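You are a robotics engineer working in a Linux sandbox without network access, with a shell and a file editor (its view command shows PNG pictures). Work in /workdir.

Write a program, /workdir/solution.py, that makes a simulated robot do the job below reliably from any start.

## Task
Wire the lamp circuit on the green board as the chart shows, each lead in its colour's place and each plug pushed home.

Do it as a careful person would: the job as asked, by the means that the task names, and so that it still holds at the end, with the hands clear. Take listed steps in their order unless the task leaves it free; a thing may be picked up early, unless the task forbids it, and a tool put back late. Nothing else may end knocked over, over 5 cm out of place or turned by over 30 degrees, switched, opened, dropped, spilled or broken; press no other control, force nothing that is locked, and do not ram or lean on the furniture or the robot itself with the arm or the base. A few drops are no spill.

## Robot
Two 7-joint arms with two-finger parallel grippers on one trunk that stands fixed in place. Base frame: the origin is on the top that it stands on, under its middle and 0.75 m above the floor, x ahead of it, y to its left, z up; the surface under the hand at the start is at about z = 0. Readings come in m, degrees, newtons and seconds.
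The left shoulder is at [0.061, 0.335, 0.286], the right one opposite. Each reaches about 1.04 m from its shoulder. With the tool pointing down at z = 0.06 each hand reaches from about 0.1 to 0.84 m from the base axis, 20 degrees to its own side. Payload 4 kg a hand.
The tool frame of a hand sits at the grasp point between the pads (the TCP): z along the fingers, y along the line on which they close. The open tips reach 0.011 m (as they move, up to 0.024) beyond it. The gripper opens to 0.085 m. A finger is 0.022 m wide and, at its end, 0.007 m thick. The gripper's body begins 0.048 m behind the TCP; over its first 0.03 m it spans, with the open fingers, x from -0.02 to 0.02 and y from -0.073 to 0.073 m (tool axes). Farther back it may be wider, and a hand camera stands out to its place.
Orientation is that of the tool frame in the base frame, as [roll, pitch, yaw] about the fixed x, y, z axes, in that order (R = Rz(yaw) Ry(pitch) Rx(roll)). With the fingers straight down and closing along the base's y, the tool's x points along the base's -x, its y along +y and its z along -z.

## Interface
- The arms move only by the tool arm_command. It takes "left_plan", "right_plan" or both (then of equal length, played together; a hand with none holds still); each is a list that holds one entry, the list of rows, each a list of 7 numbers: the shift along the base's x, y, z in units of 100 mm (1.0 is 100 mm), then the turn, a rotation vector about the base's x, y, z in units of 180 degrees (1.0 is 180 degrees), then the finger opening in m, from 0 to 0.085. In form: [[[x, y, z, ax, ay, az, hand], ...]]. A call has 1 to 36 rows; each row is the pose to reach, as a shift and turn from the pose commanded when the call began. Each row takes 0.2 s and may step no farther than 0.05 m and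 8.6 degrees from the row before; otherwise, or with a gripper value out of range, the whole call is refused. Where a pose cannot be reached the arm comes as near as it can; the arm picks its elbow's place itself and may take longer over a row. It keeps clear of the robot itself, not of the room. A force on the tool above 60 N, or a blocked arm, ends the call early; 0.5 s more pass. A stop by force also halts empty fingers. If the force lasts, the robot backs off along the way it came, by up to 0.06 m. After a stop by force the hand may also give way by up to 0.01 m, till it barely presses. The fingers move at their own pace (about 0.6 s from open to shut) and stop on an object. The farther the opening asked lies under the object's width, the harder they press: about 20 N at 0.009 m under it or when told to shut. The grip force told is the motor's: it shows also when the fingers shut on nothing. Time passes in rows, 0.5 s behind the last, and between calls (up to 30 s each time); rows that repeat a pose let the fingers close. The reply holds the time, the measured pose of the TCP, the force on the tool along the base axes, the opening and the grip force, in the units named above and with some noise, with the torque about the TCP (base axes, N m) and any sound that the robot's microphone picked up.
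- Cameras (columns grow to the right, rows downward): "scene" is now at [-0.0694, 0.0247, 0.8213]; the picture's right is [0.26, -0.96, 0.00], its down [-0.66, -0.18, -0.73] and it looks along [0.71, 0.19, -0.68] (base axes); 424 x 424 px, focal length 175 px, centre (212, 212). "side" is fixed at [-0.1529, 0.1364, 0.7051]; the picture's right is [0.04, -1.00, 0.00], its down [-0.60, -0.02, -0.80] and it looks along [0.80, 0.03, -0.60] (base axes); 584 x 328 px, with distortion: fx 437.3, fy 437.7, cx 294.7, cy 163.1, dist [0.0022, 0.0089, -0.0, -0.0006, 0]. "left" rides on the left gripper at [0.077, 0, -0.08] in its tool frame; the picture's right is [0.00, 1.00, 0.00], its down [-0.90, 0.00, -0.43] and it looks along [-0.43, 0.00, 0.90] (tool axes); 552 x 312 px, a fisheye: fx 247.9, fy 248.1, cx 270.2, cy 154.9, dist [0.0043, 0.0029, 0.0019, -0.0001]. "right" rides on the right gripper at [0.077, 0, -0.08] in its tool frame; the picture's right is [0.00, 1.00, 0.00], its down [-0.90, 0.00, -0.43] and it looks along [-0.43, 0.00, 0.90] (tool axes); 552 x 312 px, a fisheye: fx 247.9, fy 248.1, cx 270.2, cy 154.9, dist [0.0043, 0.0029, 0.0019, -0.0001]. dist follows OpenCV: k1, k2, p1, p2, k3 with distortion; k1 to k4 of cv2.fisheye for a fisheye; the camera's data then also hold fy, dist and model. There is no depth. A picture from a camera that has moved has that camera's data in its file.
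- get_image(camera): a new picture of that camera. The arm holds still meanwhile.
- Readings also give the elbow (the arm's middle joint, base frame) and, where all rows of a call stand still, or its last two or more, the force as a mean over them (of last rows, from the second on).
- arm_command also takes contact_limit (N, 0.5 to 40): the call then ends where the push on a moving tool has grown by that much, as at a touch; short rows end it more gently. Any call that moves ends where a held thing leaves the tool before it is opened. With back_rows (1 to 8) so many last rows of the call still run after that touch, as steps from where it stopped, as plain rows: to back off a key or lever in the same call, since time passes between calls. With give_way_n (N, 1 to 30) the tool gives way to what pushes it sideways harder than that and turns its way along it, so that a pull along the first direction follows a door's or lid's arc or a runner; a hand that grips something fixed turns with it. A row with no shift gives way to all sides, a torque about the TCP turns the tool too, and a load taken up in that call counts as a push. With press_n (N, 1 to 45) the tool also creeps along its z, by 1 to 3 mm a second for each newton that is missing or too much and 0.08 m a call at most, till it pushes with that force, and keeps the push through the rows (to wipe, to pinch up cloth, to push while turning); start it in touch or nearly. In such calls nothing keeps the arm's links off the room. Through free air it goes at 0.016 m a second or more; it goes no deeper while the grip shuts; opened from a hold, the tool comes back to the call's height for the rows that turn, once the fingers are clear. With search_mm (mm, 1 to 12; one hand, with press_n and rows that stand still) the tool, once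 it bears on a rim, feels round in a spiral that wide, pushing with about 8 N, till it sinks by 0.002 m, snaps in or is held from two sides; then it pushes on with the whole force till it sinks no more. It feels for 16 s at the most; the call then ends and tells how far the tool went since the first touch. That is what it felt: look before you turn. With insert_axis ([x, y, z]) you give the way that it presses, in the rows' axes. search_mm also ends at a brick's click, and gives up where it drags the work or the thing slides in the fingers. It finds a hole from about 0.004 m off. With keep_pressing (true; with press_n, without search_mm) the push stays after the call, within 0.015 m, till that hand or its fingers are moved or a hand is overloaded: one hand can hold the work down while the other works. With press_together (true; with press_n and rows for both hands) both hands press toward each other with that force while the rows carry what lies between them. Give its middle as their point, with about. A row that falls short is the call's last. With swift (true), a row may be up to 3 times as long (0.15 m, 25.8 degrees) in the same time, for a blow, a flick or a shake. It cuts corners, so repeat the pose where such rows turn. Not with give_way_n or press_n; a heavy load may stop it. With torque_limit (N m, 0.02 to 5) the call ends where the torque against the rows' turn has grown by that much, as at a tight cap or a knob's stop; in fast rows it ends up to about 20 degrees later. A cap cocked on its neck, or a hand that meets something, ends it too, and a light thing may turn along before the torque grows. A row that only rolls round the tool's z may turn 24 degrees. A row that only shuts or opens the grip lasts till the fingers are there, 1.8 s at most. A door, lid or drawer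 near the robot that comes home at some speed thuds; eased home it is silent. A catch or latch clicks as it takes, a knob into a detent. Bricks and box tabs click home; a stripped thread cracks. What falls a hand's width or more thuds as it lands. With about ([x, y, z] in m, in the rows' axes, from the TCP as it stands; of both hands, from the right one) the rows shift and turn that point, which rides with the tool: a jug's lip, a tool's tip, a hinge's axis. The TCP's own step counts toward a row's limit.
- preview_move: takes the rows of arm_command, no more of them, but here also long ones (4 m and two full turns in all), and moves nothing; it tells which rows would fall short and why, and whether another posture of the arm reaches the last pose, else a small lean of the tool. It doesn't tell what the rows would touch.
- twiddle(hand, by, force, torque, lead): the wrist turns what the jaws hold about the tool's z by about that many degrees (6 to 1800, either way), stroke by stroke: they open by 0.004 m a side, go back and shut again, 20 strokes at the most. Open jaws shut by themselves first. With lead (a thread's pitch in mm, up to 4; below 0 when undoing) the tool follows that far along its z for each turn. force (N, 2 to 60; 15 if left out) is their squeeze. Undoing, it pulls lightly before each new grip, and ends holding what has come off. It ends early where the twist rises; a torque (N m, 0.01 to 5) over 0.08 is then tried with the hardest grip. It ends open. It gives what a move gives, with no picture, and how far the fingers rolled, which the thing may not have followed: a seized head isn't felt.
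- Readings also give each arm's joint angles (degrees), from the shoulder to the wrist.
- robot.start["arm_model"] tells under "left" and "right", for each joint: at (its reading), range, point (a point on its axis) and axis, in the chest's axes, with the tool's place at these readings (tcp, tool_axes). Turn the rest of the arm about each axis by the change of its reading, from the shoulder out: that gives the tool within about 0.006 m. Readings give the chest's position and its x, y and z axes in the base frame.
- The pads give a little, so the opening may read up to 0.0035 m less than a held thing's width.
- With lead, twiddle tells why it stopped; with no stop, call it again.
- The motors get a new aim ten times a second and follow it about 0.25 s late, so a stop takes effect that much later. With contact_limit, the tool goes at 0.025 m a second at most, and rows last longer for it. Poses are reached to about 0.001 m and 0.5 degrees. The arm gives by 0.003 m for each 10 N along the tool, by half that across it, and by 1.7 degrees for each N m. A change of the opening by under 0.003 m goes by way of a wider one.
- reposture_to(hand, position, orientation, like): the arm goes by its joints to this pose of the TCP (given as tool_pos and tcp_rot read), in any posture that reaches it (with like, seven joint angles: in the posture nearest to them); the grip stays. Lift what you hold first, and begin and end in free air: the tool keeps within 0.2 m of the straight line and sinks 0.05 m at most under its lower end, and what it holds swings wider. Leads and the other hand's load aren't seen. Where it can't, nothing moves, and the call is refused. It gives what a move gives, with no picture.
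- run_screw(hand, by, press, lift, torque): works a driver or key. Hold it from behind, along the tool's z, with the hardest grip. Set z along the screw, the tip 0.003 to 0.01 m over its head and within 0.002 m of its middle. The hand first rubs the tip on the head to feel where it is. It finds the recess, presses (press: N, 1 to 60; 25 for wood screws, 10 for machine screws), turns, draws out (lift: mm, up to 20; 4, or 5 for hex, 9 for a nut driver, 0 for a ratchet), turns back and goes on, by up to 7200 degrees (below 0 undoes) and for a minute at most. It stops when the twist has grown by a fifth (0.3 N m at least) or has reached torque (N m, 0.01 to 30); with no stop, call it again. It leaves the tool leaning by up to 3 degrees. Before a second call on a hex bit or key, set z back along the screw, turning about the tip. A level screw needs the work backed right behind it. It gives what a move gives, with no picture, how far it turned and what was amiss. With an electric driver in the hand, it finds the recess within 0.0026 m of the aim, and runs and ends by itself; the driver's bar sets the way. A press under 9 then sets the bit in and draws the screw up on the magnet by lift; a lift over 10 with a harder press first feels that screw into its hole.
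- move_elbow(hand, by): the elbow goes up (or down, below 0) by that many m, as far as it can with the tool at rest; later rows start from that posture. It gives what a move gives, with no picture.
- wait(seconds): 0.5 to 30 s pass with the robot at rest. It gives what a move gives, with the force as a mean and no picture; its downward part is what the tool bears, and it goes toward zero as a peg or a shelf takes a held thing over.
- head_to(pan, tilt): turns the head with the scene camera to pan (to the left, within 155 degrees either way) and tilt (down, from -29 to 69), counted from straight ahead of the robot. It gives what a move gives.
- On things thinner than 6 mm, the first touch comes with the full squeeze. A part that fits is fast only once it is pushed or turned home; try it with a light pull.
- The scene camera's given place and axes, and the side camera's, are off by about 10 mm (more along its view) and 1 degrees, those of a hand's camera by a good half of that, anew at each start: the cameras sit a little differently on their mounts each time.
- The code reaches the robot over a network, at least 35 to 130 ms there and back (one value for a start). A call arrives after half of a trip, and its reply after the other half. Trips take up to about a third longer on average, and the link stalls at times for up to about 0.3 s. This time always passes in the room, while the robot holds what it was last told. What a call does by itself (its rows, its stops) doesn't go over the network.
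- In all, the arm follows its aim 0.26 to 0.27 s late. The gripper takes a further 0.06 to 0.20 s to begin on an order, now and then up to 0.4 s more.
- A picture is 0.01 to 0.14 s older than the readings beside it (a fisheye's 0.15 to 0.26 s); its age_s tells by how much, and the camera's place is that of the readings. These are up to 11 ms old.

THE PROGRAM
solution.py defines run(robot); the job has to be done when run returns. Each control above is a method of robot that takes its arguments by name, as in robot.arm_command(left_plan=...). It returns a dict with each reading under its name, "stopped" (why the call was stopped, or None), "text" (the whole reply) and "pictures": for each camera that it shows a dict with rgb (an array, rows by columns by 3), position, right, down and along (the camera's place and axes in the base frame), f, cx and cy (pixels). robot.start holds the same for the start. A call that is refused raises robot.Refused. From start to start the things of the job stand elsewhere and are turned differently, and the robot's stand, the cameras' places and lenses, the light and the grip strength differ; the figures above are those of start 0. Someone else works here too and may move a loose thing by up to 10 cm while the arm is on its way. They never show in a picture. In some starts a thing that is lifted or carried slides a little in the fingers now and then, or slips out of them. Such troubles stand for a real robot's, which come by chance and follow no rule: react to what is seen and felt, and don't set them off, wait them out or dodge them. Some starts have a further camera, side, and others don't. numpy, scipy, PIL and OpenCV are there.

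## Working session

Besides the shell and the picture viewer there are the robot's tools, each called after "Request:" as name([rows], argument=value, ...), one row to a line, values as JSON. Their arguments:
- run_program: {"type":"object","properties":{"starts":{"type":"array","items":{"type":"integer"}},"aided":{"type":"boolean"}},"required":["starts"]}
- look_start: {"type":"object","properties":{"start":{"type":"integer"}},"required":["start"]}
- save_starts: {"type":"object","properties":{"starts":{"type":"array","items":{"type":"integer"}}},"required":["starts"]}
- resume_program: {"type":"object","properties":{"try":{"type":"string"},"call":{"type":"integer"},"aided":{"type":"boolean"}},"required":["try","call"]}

Start 0 reads:
time: 0.0
left_tool_pos: [0.4013, 0.4816, 0.3446]
left_tcp_rot: [180.0, -0.1, 180.0]
left_wrist_force: [0.5, 0.1, -0.5]
left_torque: [0.02, 0.04, 0.01]
left_grip_width: 0.0853
left_finger_force: 0.0
left_joint angles: [7.3, 9.2, 37.7, 91.1, -5.6, 81.6, -149.1]
left_elbow: [0.1318, 0.3281, 0.7035]
right_tool_pos: [0.3744, 0.0366, 0.2686]
right_tcp_rot: [-180.0, 0.0, 180.0]
right_wrist_force: [0.2, -0.2, 0.3]
right_torque: [-0.02, -0.01, 0.03]
right_grip_width: 0.0853
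right_finger_force: 0.1
right_joint angles: [46.7, 25.6, -3.9, 80.6, 1.8, 73.9, 129.3]
right_elbow: [0.1926, -0.2003, 0.6661]
chest position: [-0.0, -0.0001, 0.2858]
chest axes: [[1.0, 0.0002, 0.0], [-0.0002, 1.0, 0.0], [0.0, 0.0, 1.0]]
head pan, tilt: [15.2, 43.1]
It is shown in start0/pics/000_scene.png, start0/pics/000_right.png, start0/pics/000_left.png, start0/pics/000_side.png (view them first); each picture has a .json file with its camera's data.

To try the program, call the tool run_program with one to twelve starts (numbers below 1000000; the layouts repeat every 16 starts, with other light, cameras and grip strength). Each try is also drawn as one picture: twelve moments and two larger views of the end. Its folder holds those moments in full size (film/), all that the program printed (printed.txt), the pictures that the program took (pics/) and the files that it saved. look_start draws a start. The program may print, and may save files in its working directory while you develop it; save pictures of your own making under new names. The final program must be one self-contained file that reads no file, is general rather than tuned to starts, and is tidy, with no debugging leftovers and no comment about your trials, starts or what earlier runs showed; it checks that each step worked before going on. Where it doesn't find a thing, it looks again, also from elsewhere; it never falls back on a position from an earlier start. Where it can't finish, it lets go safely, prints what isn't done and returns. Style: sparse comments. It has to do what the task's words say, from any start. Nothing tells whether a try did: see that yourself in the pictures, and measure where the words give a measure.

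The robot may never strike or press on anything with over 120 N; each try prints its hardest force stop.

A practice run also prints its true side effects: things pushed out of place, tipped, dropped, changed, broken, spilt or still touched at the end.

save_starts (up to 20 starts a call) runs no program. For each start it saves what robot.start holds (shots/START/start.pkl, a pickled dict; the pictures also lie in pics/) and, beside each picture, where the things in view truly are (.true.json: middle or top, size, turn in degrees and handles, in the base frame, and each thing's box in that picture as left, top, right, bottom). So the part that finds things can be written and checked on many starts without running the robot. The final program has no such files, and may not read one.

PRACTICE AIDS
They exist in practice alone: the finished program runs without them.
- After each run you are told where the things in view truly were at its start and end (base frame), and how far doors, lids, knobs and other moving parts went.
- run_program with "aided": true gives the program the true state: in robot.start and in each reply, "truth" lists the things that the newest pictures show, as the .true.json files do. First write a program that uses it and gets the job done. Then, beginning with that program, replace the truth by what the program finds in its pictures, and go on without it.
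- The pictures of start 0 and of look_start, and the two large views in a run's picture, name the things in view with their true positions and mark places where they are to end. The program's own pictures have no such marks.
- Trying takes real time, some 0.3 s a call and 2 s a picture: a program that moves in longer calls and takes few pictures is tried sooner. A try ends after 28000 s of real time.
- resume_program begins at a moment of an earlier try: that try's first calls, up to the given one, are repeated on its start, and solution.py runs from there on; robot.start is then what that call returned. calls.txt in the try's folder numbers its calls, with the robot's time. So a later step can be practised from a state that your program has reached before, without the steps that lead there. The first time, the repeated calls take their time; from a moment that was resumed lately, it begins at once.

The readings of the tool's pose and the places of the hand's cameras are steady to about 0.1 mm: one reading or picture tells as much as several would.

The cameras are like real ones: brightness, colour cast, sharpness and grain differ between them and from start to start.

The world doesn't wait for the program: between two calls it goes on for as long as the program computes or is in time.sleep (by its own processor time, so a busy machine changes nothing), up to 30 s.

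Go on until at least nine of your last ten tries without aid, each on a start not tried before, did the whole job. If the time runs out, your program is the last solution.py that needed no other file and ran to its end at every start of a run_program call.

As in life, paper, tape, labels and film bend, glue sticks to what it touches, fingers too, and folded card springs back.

```bash
cd /workdir; ls -laR . | head -50; cat start0/pics/*.json
```

```text
.:
total 16
drwxr-xr-x  4 agent agent 4096 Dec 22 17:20 .
drwxr-xr-x 22 root  root  4096 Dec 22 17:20 ..
drwxr-xr-x  2 agent agent 4096 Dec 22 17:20 pics
drwxr-xr-x  3 agent agent 4096 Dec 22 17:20 start0

./pics:
total 8
drwxr-xr-x 2 agent agent 4096 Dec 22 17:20 .
drwxr-xr-x 4 agent agent 4096 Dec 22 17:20 ..

./start0:
total 12
drwxr-xr-x 3 agent agent 4096 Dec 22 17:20 .
drwxr-xr-x 4 agent agent 4096 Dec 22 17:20 ..
drwxr-xr-x 2 agent agent 4096 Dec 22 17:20 pics

./start0/pics:
total 964
drwxr-xr-x 2 agent agent   4096 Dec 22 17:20 .
drwxr-xr-x 3 agent agent   4096 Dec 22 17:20 ..
-rw-r--r-- 1 agent agent    270 Jan  1  1970 000_left.json
-rw-r--r-- 1 agent agent 232528 Jan  1  1970 000_left.png
-rw-r--r-- 1 agent agent    269 Jan  1  1970 000_right.json
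-rw-r--r-- 1 agent agent 228256 Jan  1  1970 000_right.png
-rw-r--r-- 1 agent agent    199 Jan  1  1970 000_scene.json
-rw-r--r-- 1 agent agent 239865 Jan  1  1970 000_scene.png
-rw-r--r-- 1 agent agent    275 Jan  1  1970 000_side.json
-rw-r--r-- 1 agent agent 254633 Jan  1  1970 000_side.png
{"position": [0.324, 0.4821, 0.4252], "right": [0.0009, 1.0, 0.0005], "down": [0.9026, -0.0011, 0.4305], "along": [0.4305, 0.0001, -0.9026], "f": 247.9, "cx": 270.2, "cy": 154.9, "fy": 248.1, "dist": [0.0043, 0.0029, 0.0019, -0.0001], "model": "fisheye", "age_s": 0.199}{"position": [0.2987, 0.0365, 0.3487], "right": [0.0004, 1.0, 0.0], "down": [0.9021, -0.0004, 0.4315], "along": [0.4315, -0.0001, -0.9021], "f": 247.9, "cx": 270.2, "cy": 154.9, "fy": 248.1, "dist": [0.0043, 0.0029, 0.0019, -0.0001], "model": "fisheye", "age_s": 0.196}{"position": [-0.0694, 0.0247, 0.8213], "right": [0.2629, -0.9648, 0.0], "down": [-0.6586, -0.1794, -0.7308], "along": [0.7051, 0.1921, -0.6826], "f": 174.7, "cx": 212.0, "cy": 212.0, "age_s": 0.024}{"position": [-0.1529, 0.1364, 0.7051], "right": [0.0408, -0.9992, 0.0], "down": [-0.6023, -0.0246, -0.7979], "along": [0.7972, 0.0326, -0.6028], "f": 437.3, "cx": 294.7, "cy": 163.1, "fy": 437.7, "dist": [0.0022, 0.0089, -0.0, -0.0006, 0], "model": "radial", "age_s": 0.055}
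```

View /workdir/start0/pics/000_scene.png

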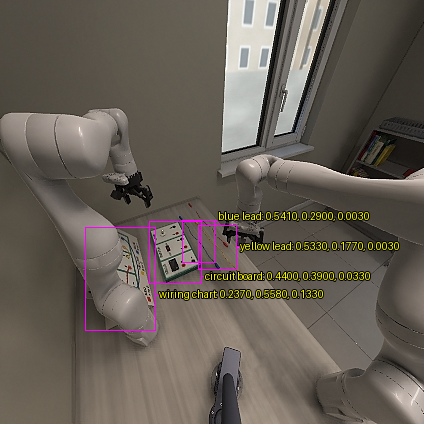

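View /workdir/start0/pics/000_right.png

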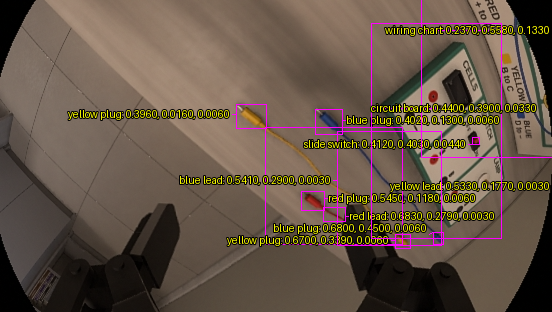

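View /workdir/start0/pics/000_left.png

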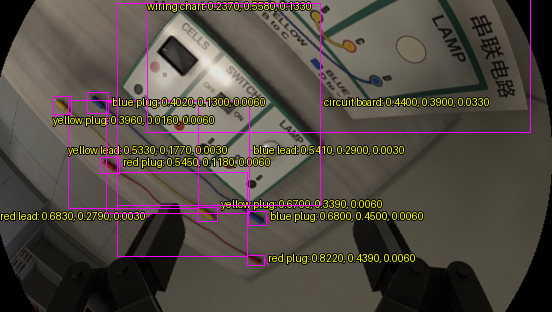

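View /workdir/start0/pics/000_side.png

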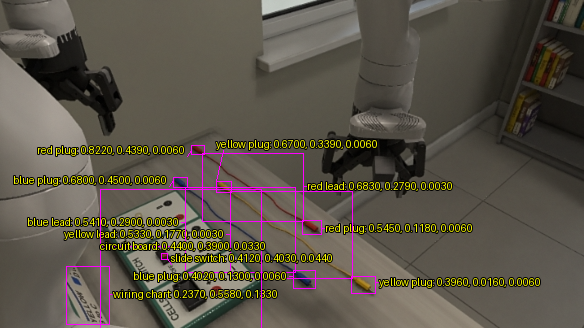

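Request:
save_starts(starts=[0,1,2,3,4,5,6,7,8,9,10,11,12,13,14,15])

```text
shots/0: start.pkl, pics/000_scene.true.json, pics/000_right.true.json, pics/000_left.true.json, pics/000_side.true.json
shots/1: start.pkl, pics/000_scene.true.json, pics/000_right.true.json, pics/000_left.true.json, pics/000_side.true.json
shots/2: start.pkl, pics/000_scene.true.json, pics/000_right.true.json, pics/000_left.true.json, pics/000_side.true.json
shots/3: start.pkl, pics/000_scene.true.json, pics/000_right.true.json, pics/000_left.true.json, pics/000_side.true.json
shots/4: start.pkl, pics/000_scene.true.json, pics/000_right.true.json, pics/000_left.true.json, pics/000_side.true.json
shots/5: start.pkl, pics/000_scene.true.json, pics/000_right.true.json, pics/000_left.true.json, pics/000_side.true.json
shots/6: start.pkl, pics/000_scene.true.json, pics/000_right.true.json, pics/000_left.true.json, pics/000_side.true.json
shots/7: start.pkl, pics/000_scene.true.json, pics/000_right.true.json, pics/000_left.true.json, pics/000_side.true.json
shots/8: start.pkl, pics/000_scene.true.json, pics/000_right.true.json, pics/000_left.true.json, pics/000_side.true.json
shots/9: start.pkl, pics/000_scene.true.json, pics/000_right.true.json, pics/000_left.true.json, pics/000_side.true.json
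shots/10: start.pkl, pics/000_scene.true.json, pics/000_right.true.json, pics/000_left.true.json, pics/000_side.true.json
shots/11: start.pkl, pics/000_scene.true.json, pics/000_right.true.json, pics/000_left.true.json, pics/000_side.true.json
shots/12: start.pkl, pics/000_scene.true.json, pics/000_right.true.json, pics/000_left.true.json, pics/000_side.true.json
shots/13: start.pkl, pics/000_scene.true.json, pics/000_right.true.json, pics/000_left.true.json, pics/000_side.true.json
shots/14: start.pkl, pics/000_scene.true.json, pics/000_right.true.json, pics/000_left.true.json, pics/000_side.true.json
shots/15: start.pkl, pics/000_scene.true.json, pics/000_right.true.json, pics/000_left.true.json, pics/000_side.true.json
```

```bash
cd /workdir; nproc; free -g; python3 -V; python3 -c "import cv2,scipy,numpy;print(cv2.__version__,scipy.__version__,numpy.__version__)"; pip list 2>/dev/null | head -50
```

```text
2
               total        used        free      shared  buff/cache   available
Mem:               3           0           3           0           0           3
Swap:              0           0           0
Python 3.13.15
4.12.0 1.16.1 2.3.5
```

```bash
cd /workdir; ls shots/0 shots/0/pics; cat shots/0/pics/000_left.true.json; echo; python3 -c "
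import pickle
d=pickle.load(open('shots/0/start.pkl','rb'))
for k,v in d.items():
    if k=='pictures':
        for c,p in v.items(): print(c,{a:(b if a!='rgb' else b.shape) for a,b in p.items()})
    else: print(k,':',v)
"
```

```text
shots/0:
pics
start.pkl

shots/0/pics:
000_left.json
000_left.png
000_left.true.json
000_right.json
000_right.png
000_right.true.json
000_scene.json
000_scene.png
000_scene.true.json
000_side.json
000_side.png
000_side.true.json
{"time_s": 0.0, "things": [{"name": "red lead", "centre": [0.683, 0.279, 0.003], "corners": [[0.562, 0.137, 0.006], [0.805, 0.42, 0.006], [0.805, 0.42, 0.006], [0.562, 0.137, 0.006]], "top_z": 0.006, "box": [117, 172, 247, 256]}, {"name": "red plug", "centre": [0.545, 0.118, 0.006], "size": [0.013, 0.013, 0.054], "yaw": -76.0, "tilt": 90, "foot_top_z": [0.0, 0.013], "box": [100, 157, 119, 173]}, {"name": "red plug", "centre": [0.822, 0.439, 0.006], "size": [0.013, 0.013, 0.054], "yaw": -79.0, "tilt": 90, "foot_top_z": [0.0, 0.013], "box": [247, 255, 264, 265]}, {"name": "yellow lead", "centre": [0.533, 0.177, 0.003], "corners": [[0.412, 0.035, 0.006], [0.654, 0.32, 0.006], [0.654, 0.32, 0.006], [0.412, 0.035, 0.006]], "top_z": 0.006, "box": [68, 100, 198, 208]}, {"name": "yellow plug", "centre": [0.396, 0.016, 0.006], "size": [0.013, 0.013, 0.054], "yaw": -100.0, "tilt": 90, "foot_top_z": [0.0, 0.013], "box": [53, 96, 71, 114]}, {"name": "yellow plug", "centre": [0.67, 0.339, 0.006], "size": [0.013, 0.013, 0.054], "yaw": -106.0, "tilt": 90, "foot_top_z": [0.0, 0.013], "box": [197, 207, 217, 221]}, {"name": "blue lead", "centre": [0.541, 0.29, 0.003], "corners": [[0.418, 0.149, 0.006], [0.664, 0.431, 0.006], [0.664, 0.431, 0.006], [0.418, 0.149, 0.006]], "top_z": 0.006, "box": [106, 101, 249, 213]}, {"name": "blue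 plug", "centre": [0.402, 0.13, 0.006], "size": [0.013, 0.013, 0.054], "yaw": -126.0, "tilt": 90, "foot_top_z": [0.0, 0.013], "box": [87, 92, 108, 113]}, {"name": "blue plug", "centre": [0.68, 0.45, 0.006], "size": [0.013, 0.013, 0.054], "yaw": -64.0, "tilt": 90, "foot_top_z": [0.0, 0.013], "box": [248, 211, 266, 225]}, {"name": "slide switch", "centre": [0.412, 0.403, 0.044], "moves": "slides", "axis": [0.74, 0.67, 0.0], "now": 0.0, "shut_open": [0.0, 0.014]}, {"name": "wiring chart", "centre": [0.237, 0.558, 0.133], "size": [0.42, 0.193, 0.265], "yaw": 43.0, "tilt": 0, "foot_top_z": [0.0, 0.265], "box": [147, -125, 530, 132]}, {"name": "circuit board", "centre": [0.44, 0.39, 0.033], "size": [0.34, 0.18, 0.066], "yaw": 42.0, "tilt": 0, "foot_top_z": [0.0, 0.066], "box": [117, 3, 320, 205]}]}
stopped : None
text : time: 0.0
left_tool_pos: [0.4013, 0.4816, 0.3446]
left_tcp_rot: [180.0, -0.1, 180.0]
left_wrist_force: [0.5, 0.1, -0.5]
left_torque: [0.02, 0.04, 0.01]
left_grip_width: 0.0853
left_finger_force: 0.0
left_joint angles: [7.3, 9.2, 37.7, 91.1, -5.6, 81.6, -149.1]
left_elbow: [0.1318, 0.3281, 0.7035]
right_tool_pos: [0.3744, 0.0366, 0.2686]
right_tcp_rot: [-180.0, 0.0, 180.0]
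right_wrist_force: [0.2, -0.2, 0.3]
right_torque: [-0.02, -0.01, 0.03]
right_grip_width: 0.0853
right_finger_force: 0.1
right_joint angles: [46.7, 25.6, -3.9, 80.6, 1.8, 73.9, 129.3]
right_elbow: [0.1926, -0.2003, 0.6661]
chest position: [-0.0, -0.0001, 0.2858]
chest axes: [[1.0, 0.0002, 0.0], [-0.0002, 1.0, 0.0], [0.0, 0.0, 1.0]]
head pan, tilt: [15.2, 43.1]
time : 0.0
left_tool_pos : [0.4013, 0.4816, 0.3446]
left_tcp_rot : [180.0, -0.1, 180.0]
left_wrist_force : [0.5, 0.1, -0.5]
left_torque : [0.02, 0.04, 0.01]
left_grip_width : 0.0853
left_finger_force : 0.0
left_joint angles : [7.3, 9.2, 37.7, 91.1, -5.6, 81.6, -149.1]
left_elbow : [0.1318, 0.3281, 0.7035]
right_tool_pos : [0.3744, 0.0366, 0.2686]
right_tcp_rot : [-180.0, 0.0, 180.0]
right_wrist_force : [0.2, -0.2, 0.3]
right_torque : [-0.02, -0.01, 0.03]
right_grip_width : 0.0853
right_finger_force : 0.1
right_joint angles : [46.7, 25.6, -3.9, 80.6, 1.8, 73.9, 129.3]
right_elbow : [0.1926, -0.2003, 0.6661]
chest position : [-0.0, -0.0001, 0.2858]
chest axes : [[1.0, 0.0002, 0.0], [-0.0002, 1.0, 0.0], [0.0, 0.0, 1.0]]
head pan, tilt : [15.2, 43.1]
scene {'position': array([-0.0694,  0.0247,  0.8213]), 'right': array([ 0.2629, -0.9648,  0.    ]), 'down': array([-0.6586, -0.1794, -0.7308]), 'along': array([ 0.7051,  0.1921, -0.6826]), 'f': 174.7, 'cx': 212.0, 'cy': 212.0, 'age_s': 0.024, 'rgb': (424, 424, 3)}
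right {'position': array([0.2987, 0.0365, 0.3487]), 'right': array([4.e-04, 1.e+00, 0.e+00]), 'down': array([ 9.021e-01, -4.000e-04,  4.315e-01]), 'along': array([ 4.315e-01, -1.000e-04, -9.021e-01]), 'f': 247.9, 'cx': 270.2, 'cy': 154.9, 'fy': 248.1, 'dist': array([ 0.0043,  0.0029,  0.0019, -0.0001]), 'model': 'fisheye', 'age_s': 0.196, 'rgb': (312, 552, 3)}
left {'position': array([0.324 , 0.4821, 0.4252]), 'right': array([9.e-04, 1.e+00, 5.e-04]), 'down': array([ 0.9026, -0.0011,  0.4305]), 'along': array([ 4.305e-01,  1.000e-04, -9.026e-01]), 'f': 247.9, 'cx': 270.2, 'cy': 154.9, 'fy': 248.1, 'dist': array([ 0.0043,  0.0029,  0.0019, -0.0001]), 'model': 'fisheye', 'age_s': 0.199, 'rgb': (312, 552, 3)}
side {'position': array([-0.1529,  0.1364,  0.7051]), 'right': array([ 0.0408, -0.9992,  0.    ]), 'down': array([-0.6023, -0.0246, -0.7979]), 'along': array([ 0.7972,  0.0326, -0.6028]), 'f': 437.3, 'cx': 294.7, 'cy': 163.1, 'fy': 437.7, 'dist': array([ 0.0022,  0.0089, -0.    , -0.0006,  0.    ]), 'model': 'radial', 'age_s': 0.055, 'rgb': (328, 584, 3)}
arm_model : {'left': {'at': [7.27, 9.21, 37.68, 91.11, -5.62, 81.65, -149.1], 'range': [[-175.0, 175.0], [-126.0, 126.0], [-175.0, 175.0], [2.0, 145.0], [-175.0, 175.0], [-117.0, 117.0], [-175.0, 175.0]], 'point': [[0.06, 0.33, -0.1283], [0.0607, 0.3353, 0.0], [0.0949, 0.3374, 0.2077], [0.1315, 0.3276, 0.4147], [0.3116, 0.428, 0.3837], [0.4017, 0.4816, 0.3683], [0.4016, 0.4815, 0.2008]], 'axis': [[0.0, 0.0, -1.0], [0.1266, 0.992, 0.0], [0.1588, -0.0203, 0.9871], [-0.4983, 0.8615, 0.0979], [0.8491, 0.5077, -0.1459], [-0.5131, 0.8583, 0.001], [-0.0011, 0.0005, -1.0]], 'slides': [False, False, False, False, False, False, False], 'tcp': [0.4014, 0.4816, 0.0588], 'tool_axes': [[-1.0, 0.0006, 0.0011], [0.0006, 1.0, 0.0005],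 [-0.0011, 0.0005, -1.0]]}, 'right': {'at': [46.69, 25.62, -3.94, 80.57, 1.77, 73.85, 129.26], 'range': [[-175.0, 175.0], [-126.0, 126.0], [-175.0, 175.0], [2.0, 145.0], [-175.0, 175.0], [-117.0, 117.0], [-175.0, 175.0]], 'point': [[0.06, -0.33, -0.1283], [0.0639, -0.3337, 0.0], [0.131, -0.2719, 0.1897], [0.1885, -0.2016, 0.3796], [0.3103, -0.0425, 0.3219], [0.3745, 0.0364, 0.2924], [0.3744, 0.0366, 0.125]], 'axis': [[0.0, 0.0, 1.0], [-0.7276, 0.686, 0.0], [-0.2967, -0.3147, -0.9017], [-0.7685, 0.6392, 0.0298], [-0.6079, -0.7438, 0.278], [-0.7743, 0.6329, 0.0001], [-0.0001, -0.0002, 1.0]], 'slides': [False, False, False, False, False, False, False], 'tcp': [0.3744, 0.0366, -0.0171], 'tool_axes': [[-1.0, 0.0, -0.0001], [0.0, 1.0, 0.0002], [0.0001, 0.0002, -1.0]]}}
```

```bash
cd /workdir; cat > mont.py <<'E'
import pickle,cv2,numpy as np,sys
def mont(cam,ss,cols,sc=1):
    ims=[]
    for s in ss:
        d=pickle.load(open(f'shots/{s}/start.pkl','rb'))
        im=d['pictures'][cam]['rgb'][:,:,::-1].copy()
        im=cv2.resize(im,None,fx=sc,fy=sc,interpolation=cv2.INTER_CUBIC)
        cv2.putText(im,str(s),(5,25),0,.8,(0,255,255),2)
        ims.append(im)
    return np.vstack([np.hstack(ims[i:i+cols]) for i in range(0,len(ims),cols)])
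cv2.imwrite('m_scene.png',mont('scene',range(16),4))
cv2.imwrite('m_left.png',mont('left',range(15),3))
cv2.imwrite('m_right.png',mont('right',range(15),3))
E
python3 mont.py; python3 - <<'E'
import json,glob,pickle
for s in range(16):
    T={}
    for f in glob.glob(f'/workdir/shots/{s}/pics/*.true.json'):
        for t in json.load(open(f))['things']:
            T[(t['name'],tuple(t['centre']))]=t
    d=pickle.load(open(f'/workdir/shots/{s}/start.pkl','rb'))
    print('==',s,list(d['pictures']),d['left_tool_pos'],d['right_tool_pos'],d['head pan, tilt'],d['chest position'])
    for k in sorted(T):
        t=T[k]
        if 'lead' in t['name']: continue
        print('   ',t['name'],t['centre'],t.get('size'),t.get('yaw'),t.get('axis',''))
E
```

```text
== 0 ['scene', 'right', 'left', 'side'] [0.4013, 0.4816, 0.3446] [0.3744, 0.0366, 0.2686] [15.2, 43.1] [-0.0, -0.0001, 0.2858]
    blue plug [0.402, 0.13, 0.006] [0.013, 0.013, 0.054] -126.0 
    blue plug [0.68, 0.45, 0.006] [0.013, 0.013, 0.054] -64.0 
    circuit board [0.44, 0.39, 0.033] [0.34, 0.18, 0.066] 42.0 
    red plug [0.545, 0.118, 0.006] [0.013, 0.013, 0.054] -76.0 
    red plug [0.822, 0.439, 0.006] [0.013, 0.013, 0.054] -79.0 
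    slide switch [0.412, 0.403, 0.044] None None [0.74, 0.67, 0.0]
    wiring chart [0.237, 0.558, 0.133] [0.42, 0.193, 0.265] 43.0 
    yellow plug [0.396, 0.016, 0.006] [0.013, 0.013, 0.054] -100.0 
    yellow plug [0.67, 0.339, 0.006] [0.013, 0.013, 0.054] -106.0 
== 1 ['scene', 'right', 'left', 'side'] [0.4363, 0.5572, 0.2621] [0.3759, 0.0099, 0.3006] [9.5, 54.5] [0.0, -0.0002, 0.2859]
    blue plug [0.423, 0.226, 0.006] [0.013, 0.013, 0.054] -130.0 
    blue plug [0.723, 0.526, 0.006] [0.013, 0.013, 0.054] -68.0 
    circuit board [0.478, 0.443, 0.033] [0.34, 0.18, 0.066] 46.0 
    red plug [0.484, 0.118, 0.006] [0.013, 0.013, 0.054] -82.0 
    red plug [0.793, 0.408, 0.006] [0.013, 0.013, 0.054] -86.0 
    slide switch [0.45, 0.454, 0.044] None None [0.69, 0.72, 0.0]
    wiring chart [0.267, 0.562, 0.133] [0.42, 0.193, 0.265] 44.0 
    yellow plug [0.529, 0.222, 0.006] [0.013, 0.013, 0.054] -105.0 
    yellow plug [0.832, 0.518, 0.006] [0.013, 0.013, 0.054] -111.0 
== 2 ['scene', 'right', 'left', 'side'] [0.4812, 0.5353, 0.2661] [0.4522, 0.0824, 0.2692] [15.7, 49.8] [0.0002, 0.0002, 0.2859]
    blue plug [0.432, 0.191, 0.006] [0.013, 0.013, 0.054] -136.0 
    blue plug [0.759, 0.46, 0.006] [0.013, 0.013, 0.054] -74.0 
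    circuit board [0.542, 0.471, 0.033] [0.34, 0.18, 0.066] 41.0 
    red plug [0.417, 0.124, 0.006] [0.013, 0.013, 0.054] -158.0 
    red plug [0.785, 0.336, 0.006] [0.013, 0.013, 0.054] 179.0 
    slide switch [0.515, 0.484, 0.044] None None [0.76, 0.65, 0.0]
    wiring chart [0.295, 0.61, 0.133] [0.42, 0.193, 0.265] 42.0 
    yellow plug [0.483, 0.111, 0.006] [0.013, 0.013, 0.054] 156.0 
    yellow plug [0.772, 0.412, 0.006] [0.013, 0.013, 0.054] -58.0 
== 3 ['scene', 'right', 'left', 'side'] [0.3876, 0.5719, 0.3007] [0.3764, 0.0064, 0.3167] [22.2, 51.5] [0.0001, -0.0, 0.2858]
    blue plug [0.401, 0.156, 0.006] [0.013, 0.013, 0.054] -133.0 
    blue plug [0.674, 0.48, 0.006] [0.013, 0.013, 0.054] -60.0 
    circuit board [0.44, 0.392, 0.033] [0.34, 0.18, 0.066] 50.0 
    red plug [0.304, 0.074, 0.006] [0.013, 0.013, 0.054] -86.0 
    red plug [0.667, 0.293, 0.006] [0.013, 0.013, 0.054] -125.0 
    slide switch [0.411, 0.401, 0.044] None None [0.64, 0.77, 0.0]
    wiring chart [0.305, 0.608, 0.133] [0.42, 0.193, 0.265] 40.0 
    yellow plug [0.448, 0.143, 0.007] [0.013, 0.013, 0.054] -135.0 
    yellow plug [0.761, 0.428, 0.006] [0.013, 0.013, 0.054] 160.0 
== 4 ['scene', 'right', 'left', 'side'] [0.4889, 0.5058, 0.3091] [0.3763, 0.0014, 0.2568] [12.4, 52.1] [-0.0001, -0.0, 0.2859]
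    blue plug [0.386, 0.104, 0.006] [0.013, 0.013, 0.054] -150.0 
    blue plug [0.677, 0.412, 0.006] [0.013, 0.013, 0.054] -66.0 
    circuit board [0.488, 0.396, 0.033] [0.34, 0.18, 0.066] 48.0 
    red plug [0.415, 0.022, 0.006] [0.013, 0.013, 0.054] -83.0 
    red plug [0.731, 0.305, 0.006] [0.013, 0.013, 0.054] -87.0 
    slide switch [0.459, 0.406, 0.044] None None [0.68, 0.74, 0.0]
    wiring chart [0.329, 0.585, 0.133] [0.42, 0.193, 0.265] 41.0 
    yellow plug [0.35, 0.148, 0.006] [0.013, 0.013, 0.054] 152.0 
    yellow plug [0.711, 0.37, 0.006] [0.013, 0.013, 0.054] 126.0 
== 5 ['scene', 'right', 'left', 'side'] [0.4664, 0.5904, 0.2874] [0.3754, 0.0272, 0.3577] [18.7, 55.7] [0.0001, -0.0, 0.2858]
    blue plug [0.376, 0.135, 0.006] [0.013, 0.013, 0.054] -133.0 
    blue plug [0.69, 0.42, 0.006] [0.013, 0.013, 0.054] -71.0 
    circuit board [0.435, 0.381, 0.033] [0.34, 0.18, 0.066] 48.0 
    red plug [0.475, 0.092, 0.006] [0.013, 0.013, 0.054] -80.0 
    red plug [0.791, 0.372, 0.006] [0.013, 0.013, 0.054] -79.0 
    slide switch [0.406, 0.39, 0.044] None None [0.67, 0.75, 0.0]
    wiring chart [0.314, 0.586, 0.133] [0.42, 0.193, 0.265] 50.0 
    yellow plug [0.394, 0.047, 0.006] [0.013, 0.013, 0.054] 158.0 
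    yellow plug [0.741, 0.288, 0.006] [0.013, 0.013, 0.054] -151.0 
== 6 ['scene', 'right', 'left', 'side'] [0.4634, 0.5013, 0.3425] [0.3747, 0.0349, 0.2763] [14.8, 50.4] [-0.0001, -0.0, 0.2858]
    blue plug [0.42, 0.156, 0.006] [0.013, 0.013, 0.054] -134.0 
    blue plug [0.741, 0.433, 0.006] [0.013, 0.013, 0.054] -72.0 
    circuit board [0.451, 0.377, 0.033] [0.34, 0.18, 0.066] 41.0 
    red plug [0.501, 0.155, 0.006] [0.013, 0.013, 0.054] -85.0 
    red plug [0.826, 0.428, 0.006] [0.013, 0.013, 0.054] -89.0 
    slide switch [0.424, 0.39, 0.044] None None [0.75, 0.66, 0.0]
    wiring chart [0.29, 0.612, 0.133] [0.42, 0.193, 0.265] 56.0 
    yellow plug [0.389, 0.069, 0.006] [0.013, 0.013, 0.054] -106.0 
    yellow plug [0.695, 0.362, 0.006] [0.013, 0.013, 0.054] -112.0 
== 7 ['scene', 'right', 'left', 'side'] [0.3744, 0.5031, 0.3411] [0.3762, 0.0026, 0.255] [37.2, 40.7] [0.0, 0.0, 0.2858]
    blue plug [0.408, 0.147, 0.006] [0.013, 0.013, 0.054] -132.0 
    blue plug [0.718, 0.436, 0.006] [0.013, 0.013, 0.054] -70.0 
    circuit board [0.537, 0.448, 0.033] [0.34, 0.18, 0.066] 43.0 
    red plug [0.556, 0.162, 0.006] [0.013, 0.013, 0.054] -79.0 
    red plug [0.852, 0.465, 0.006] [0.013, 0.013, 0.054] -83.0 
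    slide switch [0.509, 0.46, 0.044] None None [0.73, 0.68, 0.0]
    wiring chart [0.253, 0.556, 0.133] [0.42, 0.193, 0.265] 48.0 
    yellow plug [0.494, 0.17, 0.006] [0.013, 0.013, 0.054] -104.0 
    yellow plug [0.792, 0.471, 0.006] [0.013, 0.013, 0.054] -110.0 
== 8 ['scene', 'right', 'left', 'side'] [0.4033, 0.4947, 0.3273] [0.3764, 0.0036, 0.3449] [35.4, 53.8] [-0.0001, -0.0001, 0.2859]
    blue plug [0.537, 0.236, 0.006] [0.013, 0.013, 0.054] -70.0 
    blue plug [0.758, 0.591, 0.006] [0.013, 0.013, 0.054] -62.0 
    circuit board [0.534, 0.465, 0.033] [0.34, 0.18, 0.066] 51.0 
    red plug [0.581, 0.134, 0.006] [0.013, 0.013, 0.054] -79.0 
    red plug [0.875, 0.44, 0.006] [0.013, 0.013, 0.054] -83.0 
    wiring chart [0.293, 0.557, 0.133] [0.42, 0.193, 0.265] 43.0 
    yellow plug [0.388, 0.231, 0.006] [0.013, 0.013, 0.054] -117.0 
    yellow plug [0.765, 0.421, 0.006] [0.013, 0.013, 0.054] 130.0 
== 9 ['scene', 'right', 'left', 'side'] [0.4296, 0.4567, 0.2665] [0.3715, 0.0606, 0.2758] [30.6, 43.4] [0.0002, -0.0, 0.2859]
    blue plug [0.455, 0.24, 0.006] [0.013, 0.013, 0.054] 21.0 
    blue plug [0.781, 0.511, 0.006] [0.013, 0.013, 0.054] -73.0 
    circuit board [0.546, 0.478, 0.033] [0.34, 0.18, 0.066] 51.0 
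    red plug [0.519, 0.105, 0.006] [0.013, 0.013, 0.054] -79.0 
    red plug [0.816, 0.408, 0.006] [0.013, 0.013, 0.054] -83.0 
    slide switch [0.516, 0.486, 0.044] None None [0.63, 0.78, 0.0]
    wiring chart [0.287, 0.555, 0.133] [0.42, 0.193, 0.265] 42.0 
    yellow plug [0.481, 0.13, 0.006] [0.013, 0.013, 0.054] -101.0 
    yellow plug [0.763, 0.446, 0.006] [0.013, 0.013, 0.054] -107.0 
== 10 ['scene', 'right', 'left', 'side'] [0.3736, 0.504, 0.3252] [0.3704, 0.0651, 0.3411] [28.2, 49.2] [0.0001, 0.0, 0.2859]
    blue plug [0.461, 0.179, 0.006] [0.013, 0.013, 0.054] -126.0 
    blue plug [0.736, 0.502, 0.006] [0.013, 0.013, 0.054] -63.0 
    circuit board [0.511, 0.42, 0.033] [0.34, 0.18, 0.066] 48.0 
    red plug [0.524, 0.078, 0.006] [0.013, 0.013, 0.054] -78.0 
    red plug [0.813, 0.389, 0.006] [0.013, 0.013, 0.054] -82.0 
    wiring chart [0.258, 0.574, 0.133] [0.42, 0.193, 0.265] 57.0 
    yellow plug [0.502, 0.146, 0.006] [0.013, 0.013, 0.054] -101.0 
    yellow plug [0.782, 0.464, 0.006] [0.013, 0.013, 0.054] -107.0 
== 11 ['scene', 'right', 'left', 'side'] [0.409, 0.5089, 0.346] [0.3756, 0.0203, 0.3314] [13.0, 48.3] [0.0001, -0.0001, 0.2857]
    blue plug [0.519, 0.221, 0.006] [0.013, 0.013, 0.054] -122.0 
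    blue plug [0.772, 0.562, 0.006] [0.013, 0.013, 0.054] -59.0 
    circuit board [0.512, 0.42, 0.033] [0.34, 0.18, 0.066] 46.0 
    red plug [0.579, 0.212, 0.006] [0.013, 0.013, 0.054] 143.0 
    red plug [0.895, 0.491, 0.006] [0.013, 0.013, 0.054] -66.0 
    slide switch [0.484, 0.431, 0.044] None None [0.7, 0.71, 0.0]
    wiring chart [0.399, 0.598, 0.133] [0.42, 0.193, 0.265] 45.0 
    yellow plug [0.554, 0.124, 0.006] [0.013, 0.013, 0.054] -90.0 
    yellow plug [0.81, 0.46, 0.006] [0.013, 0.013, 0.054] -99.0 
== 12 ['scene', 'right', 'left', 'side'] [0.4449, 0.5459, 0.2575] [0.3701, 0.068, 0.2279] [14.4, 50.9] [-0.0001, 0.0001, 0.2858]
    blue plug [0.317, 0.118, 0.006] [0.013, 0.013, 0.054] -132.0 
    blue plug [0.627, 0.408, 0.006] [0.013, 0.013, 0.054] -70.0 
    circuit board [0.437, 0.403, 0.033] [0.34, 0.18, 0.066] 43.0 
    red plug [0.543, 0.108, 0.006] [0.013, 0.013, 0.054] -79.0 
    red plug [0.835, 0.415, 0.006] [0.013, 0.013, 0.054] -82.0 
    slide switch [0.409, 0.415, 0.044] None None [0.73, 0.68, 0.0]
    wiring chart [0.273, 0.572, 0.133] [0.42, 0.193, 0.265] 53.0 
    yellow plug [0.488, 0.133, 0.006] [0.013, 0.013, 0.054] -96.0 
    yellow plug [0.741, 0.473, 0.006] [0.013, 0.013, 0.054] -102.0 
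== 13 ['scene', 'right', 'left', 'side'] [0.4891, 0.6055, 0.2838] [0.4991, -0.3354, 0.2835] [5.3, 45.1] [0.0, -0.0, 0.2858]
    blue plug [0.467, 0.098, 0.006] [0.013, 0.013, 0.054] -130.0 
    blue plug [0.764, 0.401, 0.006] [0.013, 0.013, 0.054] -67.0 
    circuit board [0.538, 0.403, 0.033] [0.34, 0.18, 0.066] 54.0 
    red plug [0.443, 0.013, 0.006] [0.013, 0.013, 0.054] -64.0 
    red plug [0.718, 0.336, 0.006] [0.013, 0.013, 0.054] -65.0 
    slide switch [0.509, 0.41, 0.044] None None [0.59, 0.81, 0.0]
    wiring chart [0.348, 0.602, 0.133] [0.42, 0.193, 0.265] 38.0 
    yellow plug [0.516, 0.038, 0.006] [0.013, 0.013, 0.054] -100.0 
    yellow plug [0.789, 0.362, 0.006] [0.013, 0.013, 0.054] -105.0 
== 14 ['scene', 'right', 'left', 'side'] [0.4804, 0.5151, 0.3278] [0.4511, 0.0884, 0.2506] [33.4, 45.3] [-0.0001, -0.0001, 0.2859]
    blue plug [0.376, 0.248, 0.006] [0.013, 0.013, 0.054] 123.0 
    blue plug [0.713, 0.504, 0.007] [0.013, 0.013, 0.054] -139.0 
    circuit board [0.513, 0.481, 0.033] [0.34, 0.18, 0.066] 44.0 
    red plug [0.465, 0.104, 0.006] [0.013, 0.013, 0.054] -89.0 
    red plug [0.808, 0.352, 0.006] [0.013, 0.013, 0.054] -93.0 
    slide switch [0.485, 0.493, 0.044] None None [0.72, 0.69, 0.0]
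    wiring chart [0.297, 0.63, 0.133] [0.42, 0.193, 0.265] 34.0 
    yellow plug [0.503, 0.278, 0.006] [0.013, 0.013, 0.054] -65.0 
    yellow plug [0.765, 0.591, 0.006] [0.013, 0.013, 0.054] -71.0 
== 15 ['scene', 'right', 'left', 'side'] [0.4677, 0.5218, 0.3041] [0.3757, 0.0188, 0.2585] [31.1, 51.9] [0.0, 0.0, 0.2858]
    blue plug [0.346, 0.231, 0.006] [0.013, 0.013, 0.054] 87.0 
    blue plug [0.708, 0.451, 0.006] [0.013, 0.013, 0.054] -80.0 
    circuit board [0.487, 0.444, 0.033] [0.34, 0.18, 0.066] 41.0 
    red plug [0.409, 0.123, 0.006] [0.013, 0.013, 0.054] -116.0 
    red plug [0.742, 0.383, 0.006] [0.013, 0.013, 0.054] 170.0 
    slide switch [0.46, 0.458, 0.044] None None [0.75, 0.66, 0.0]
    wiring chart [0.384, 0.649, 0.133] [0.42, 0.193, 0.265] 44.0 
    yellow plug [0.525, 0.185, 0.006] [0.013, 0.013, 0.054] -84.0 
    yellow plug [0.807, 0.499, 0.006] [0.013, 0.013, 0.054] -109.0 
```

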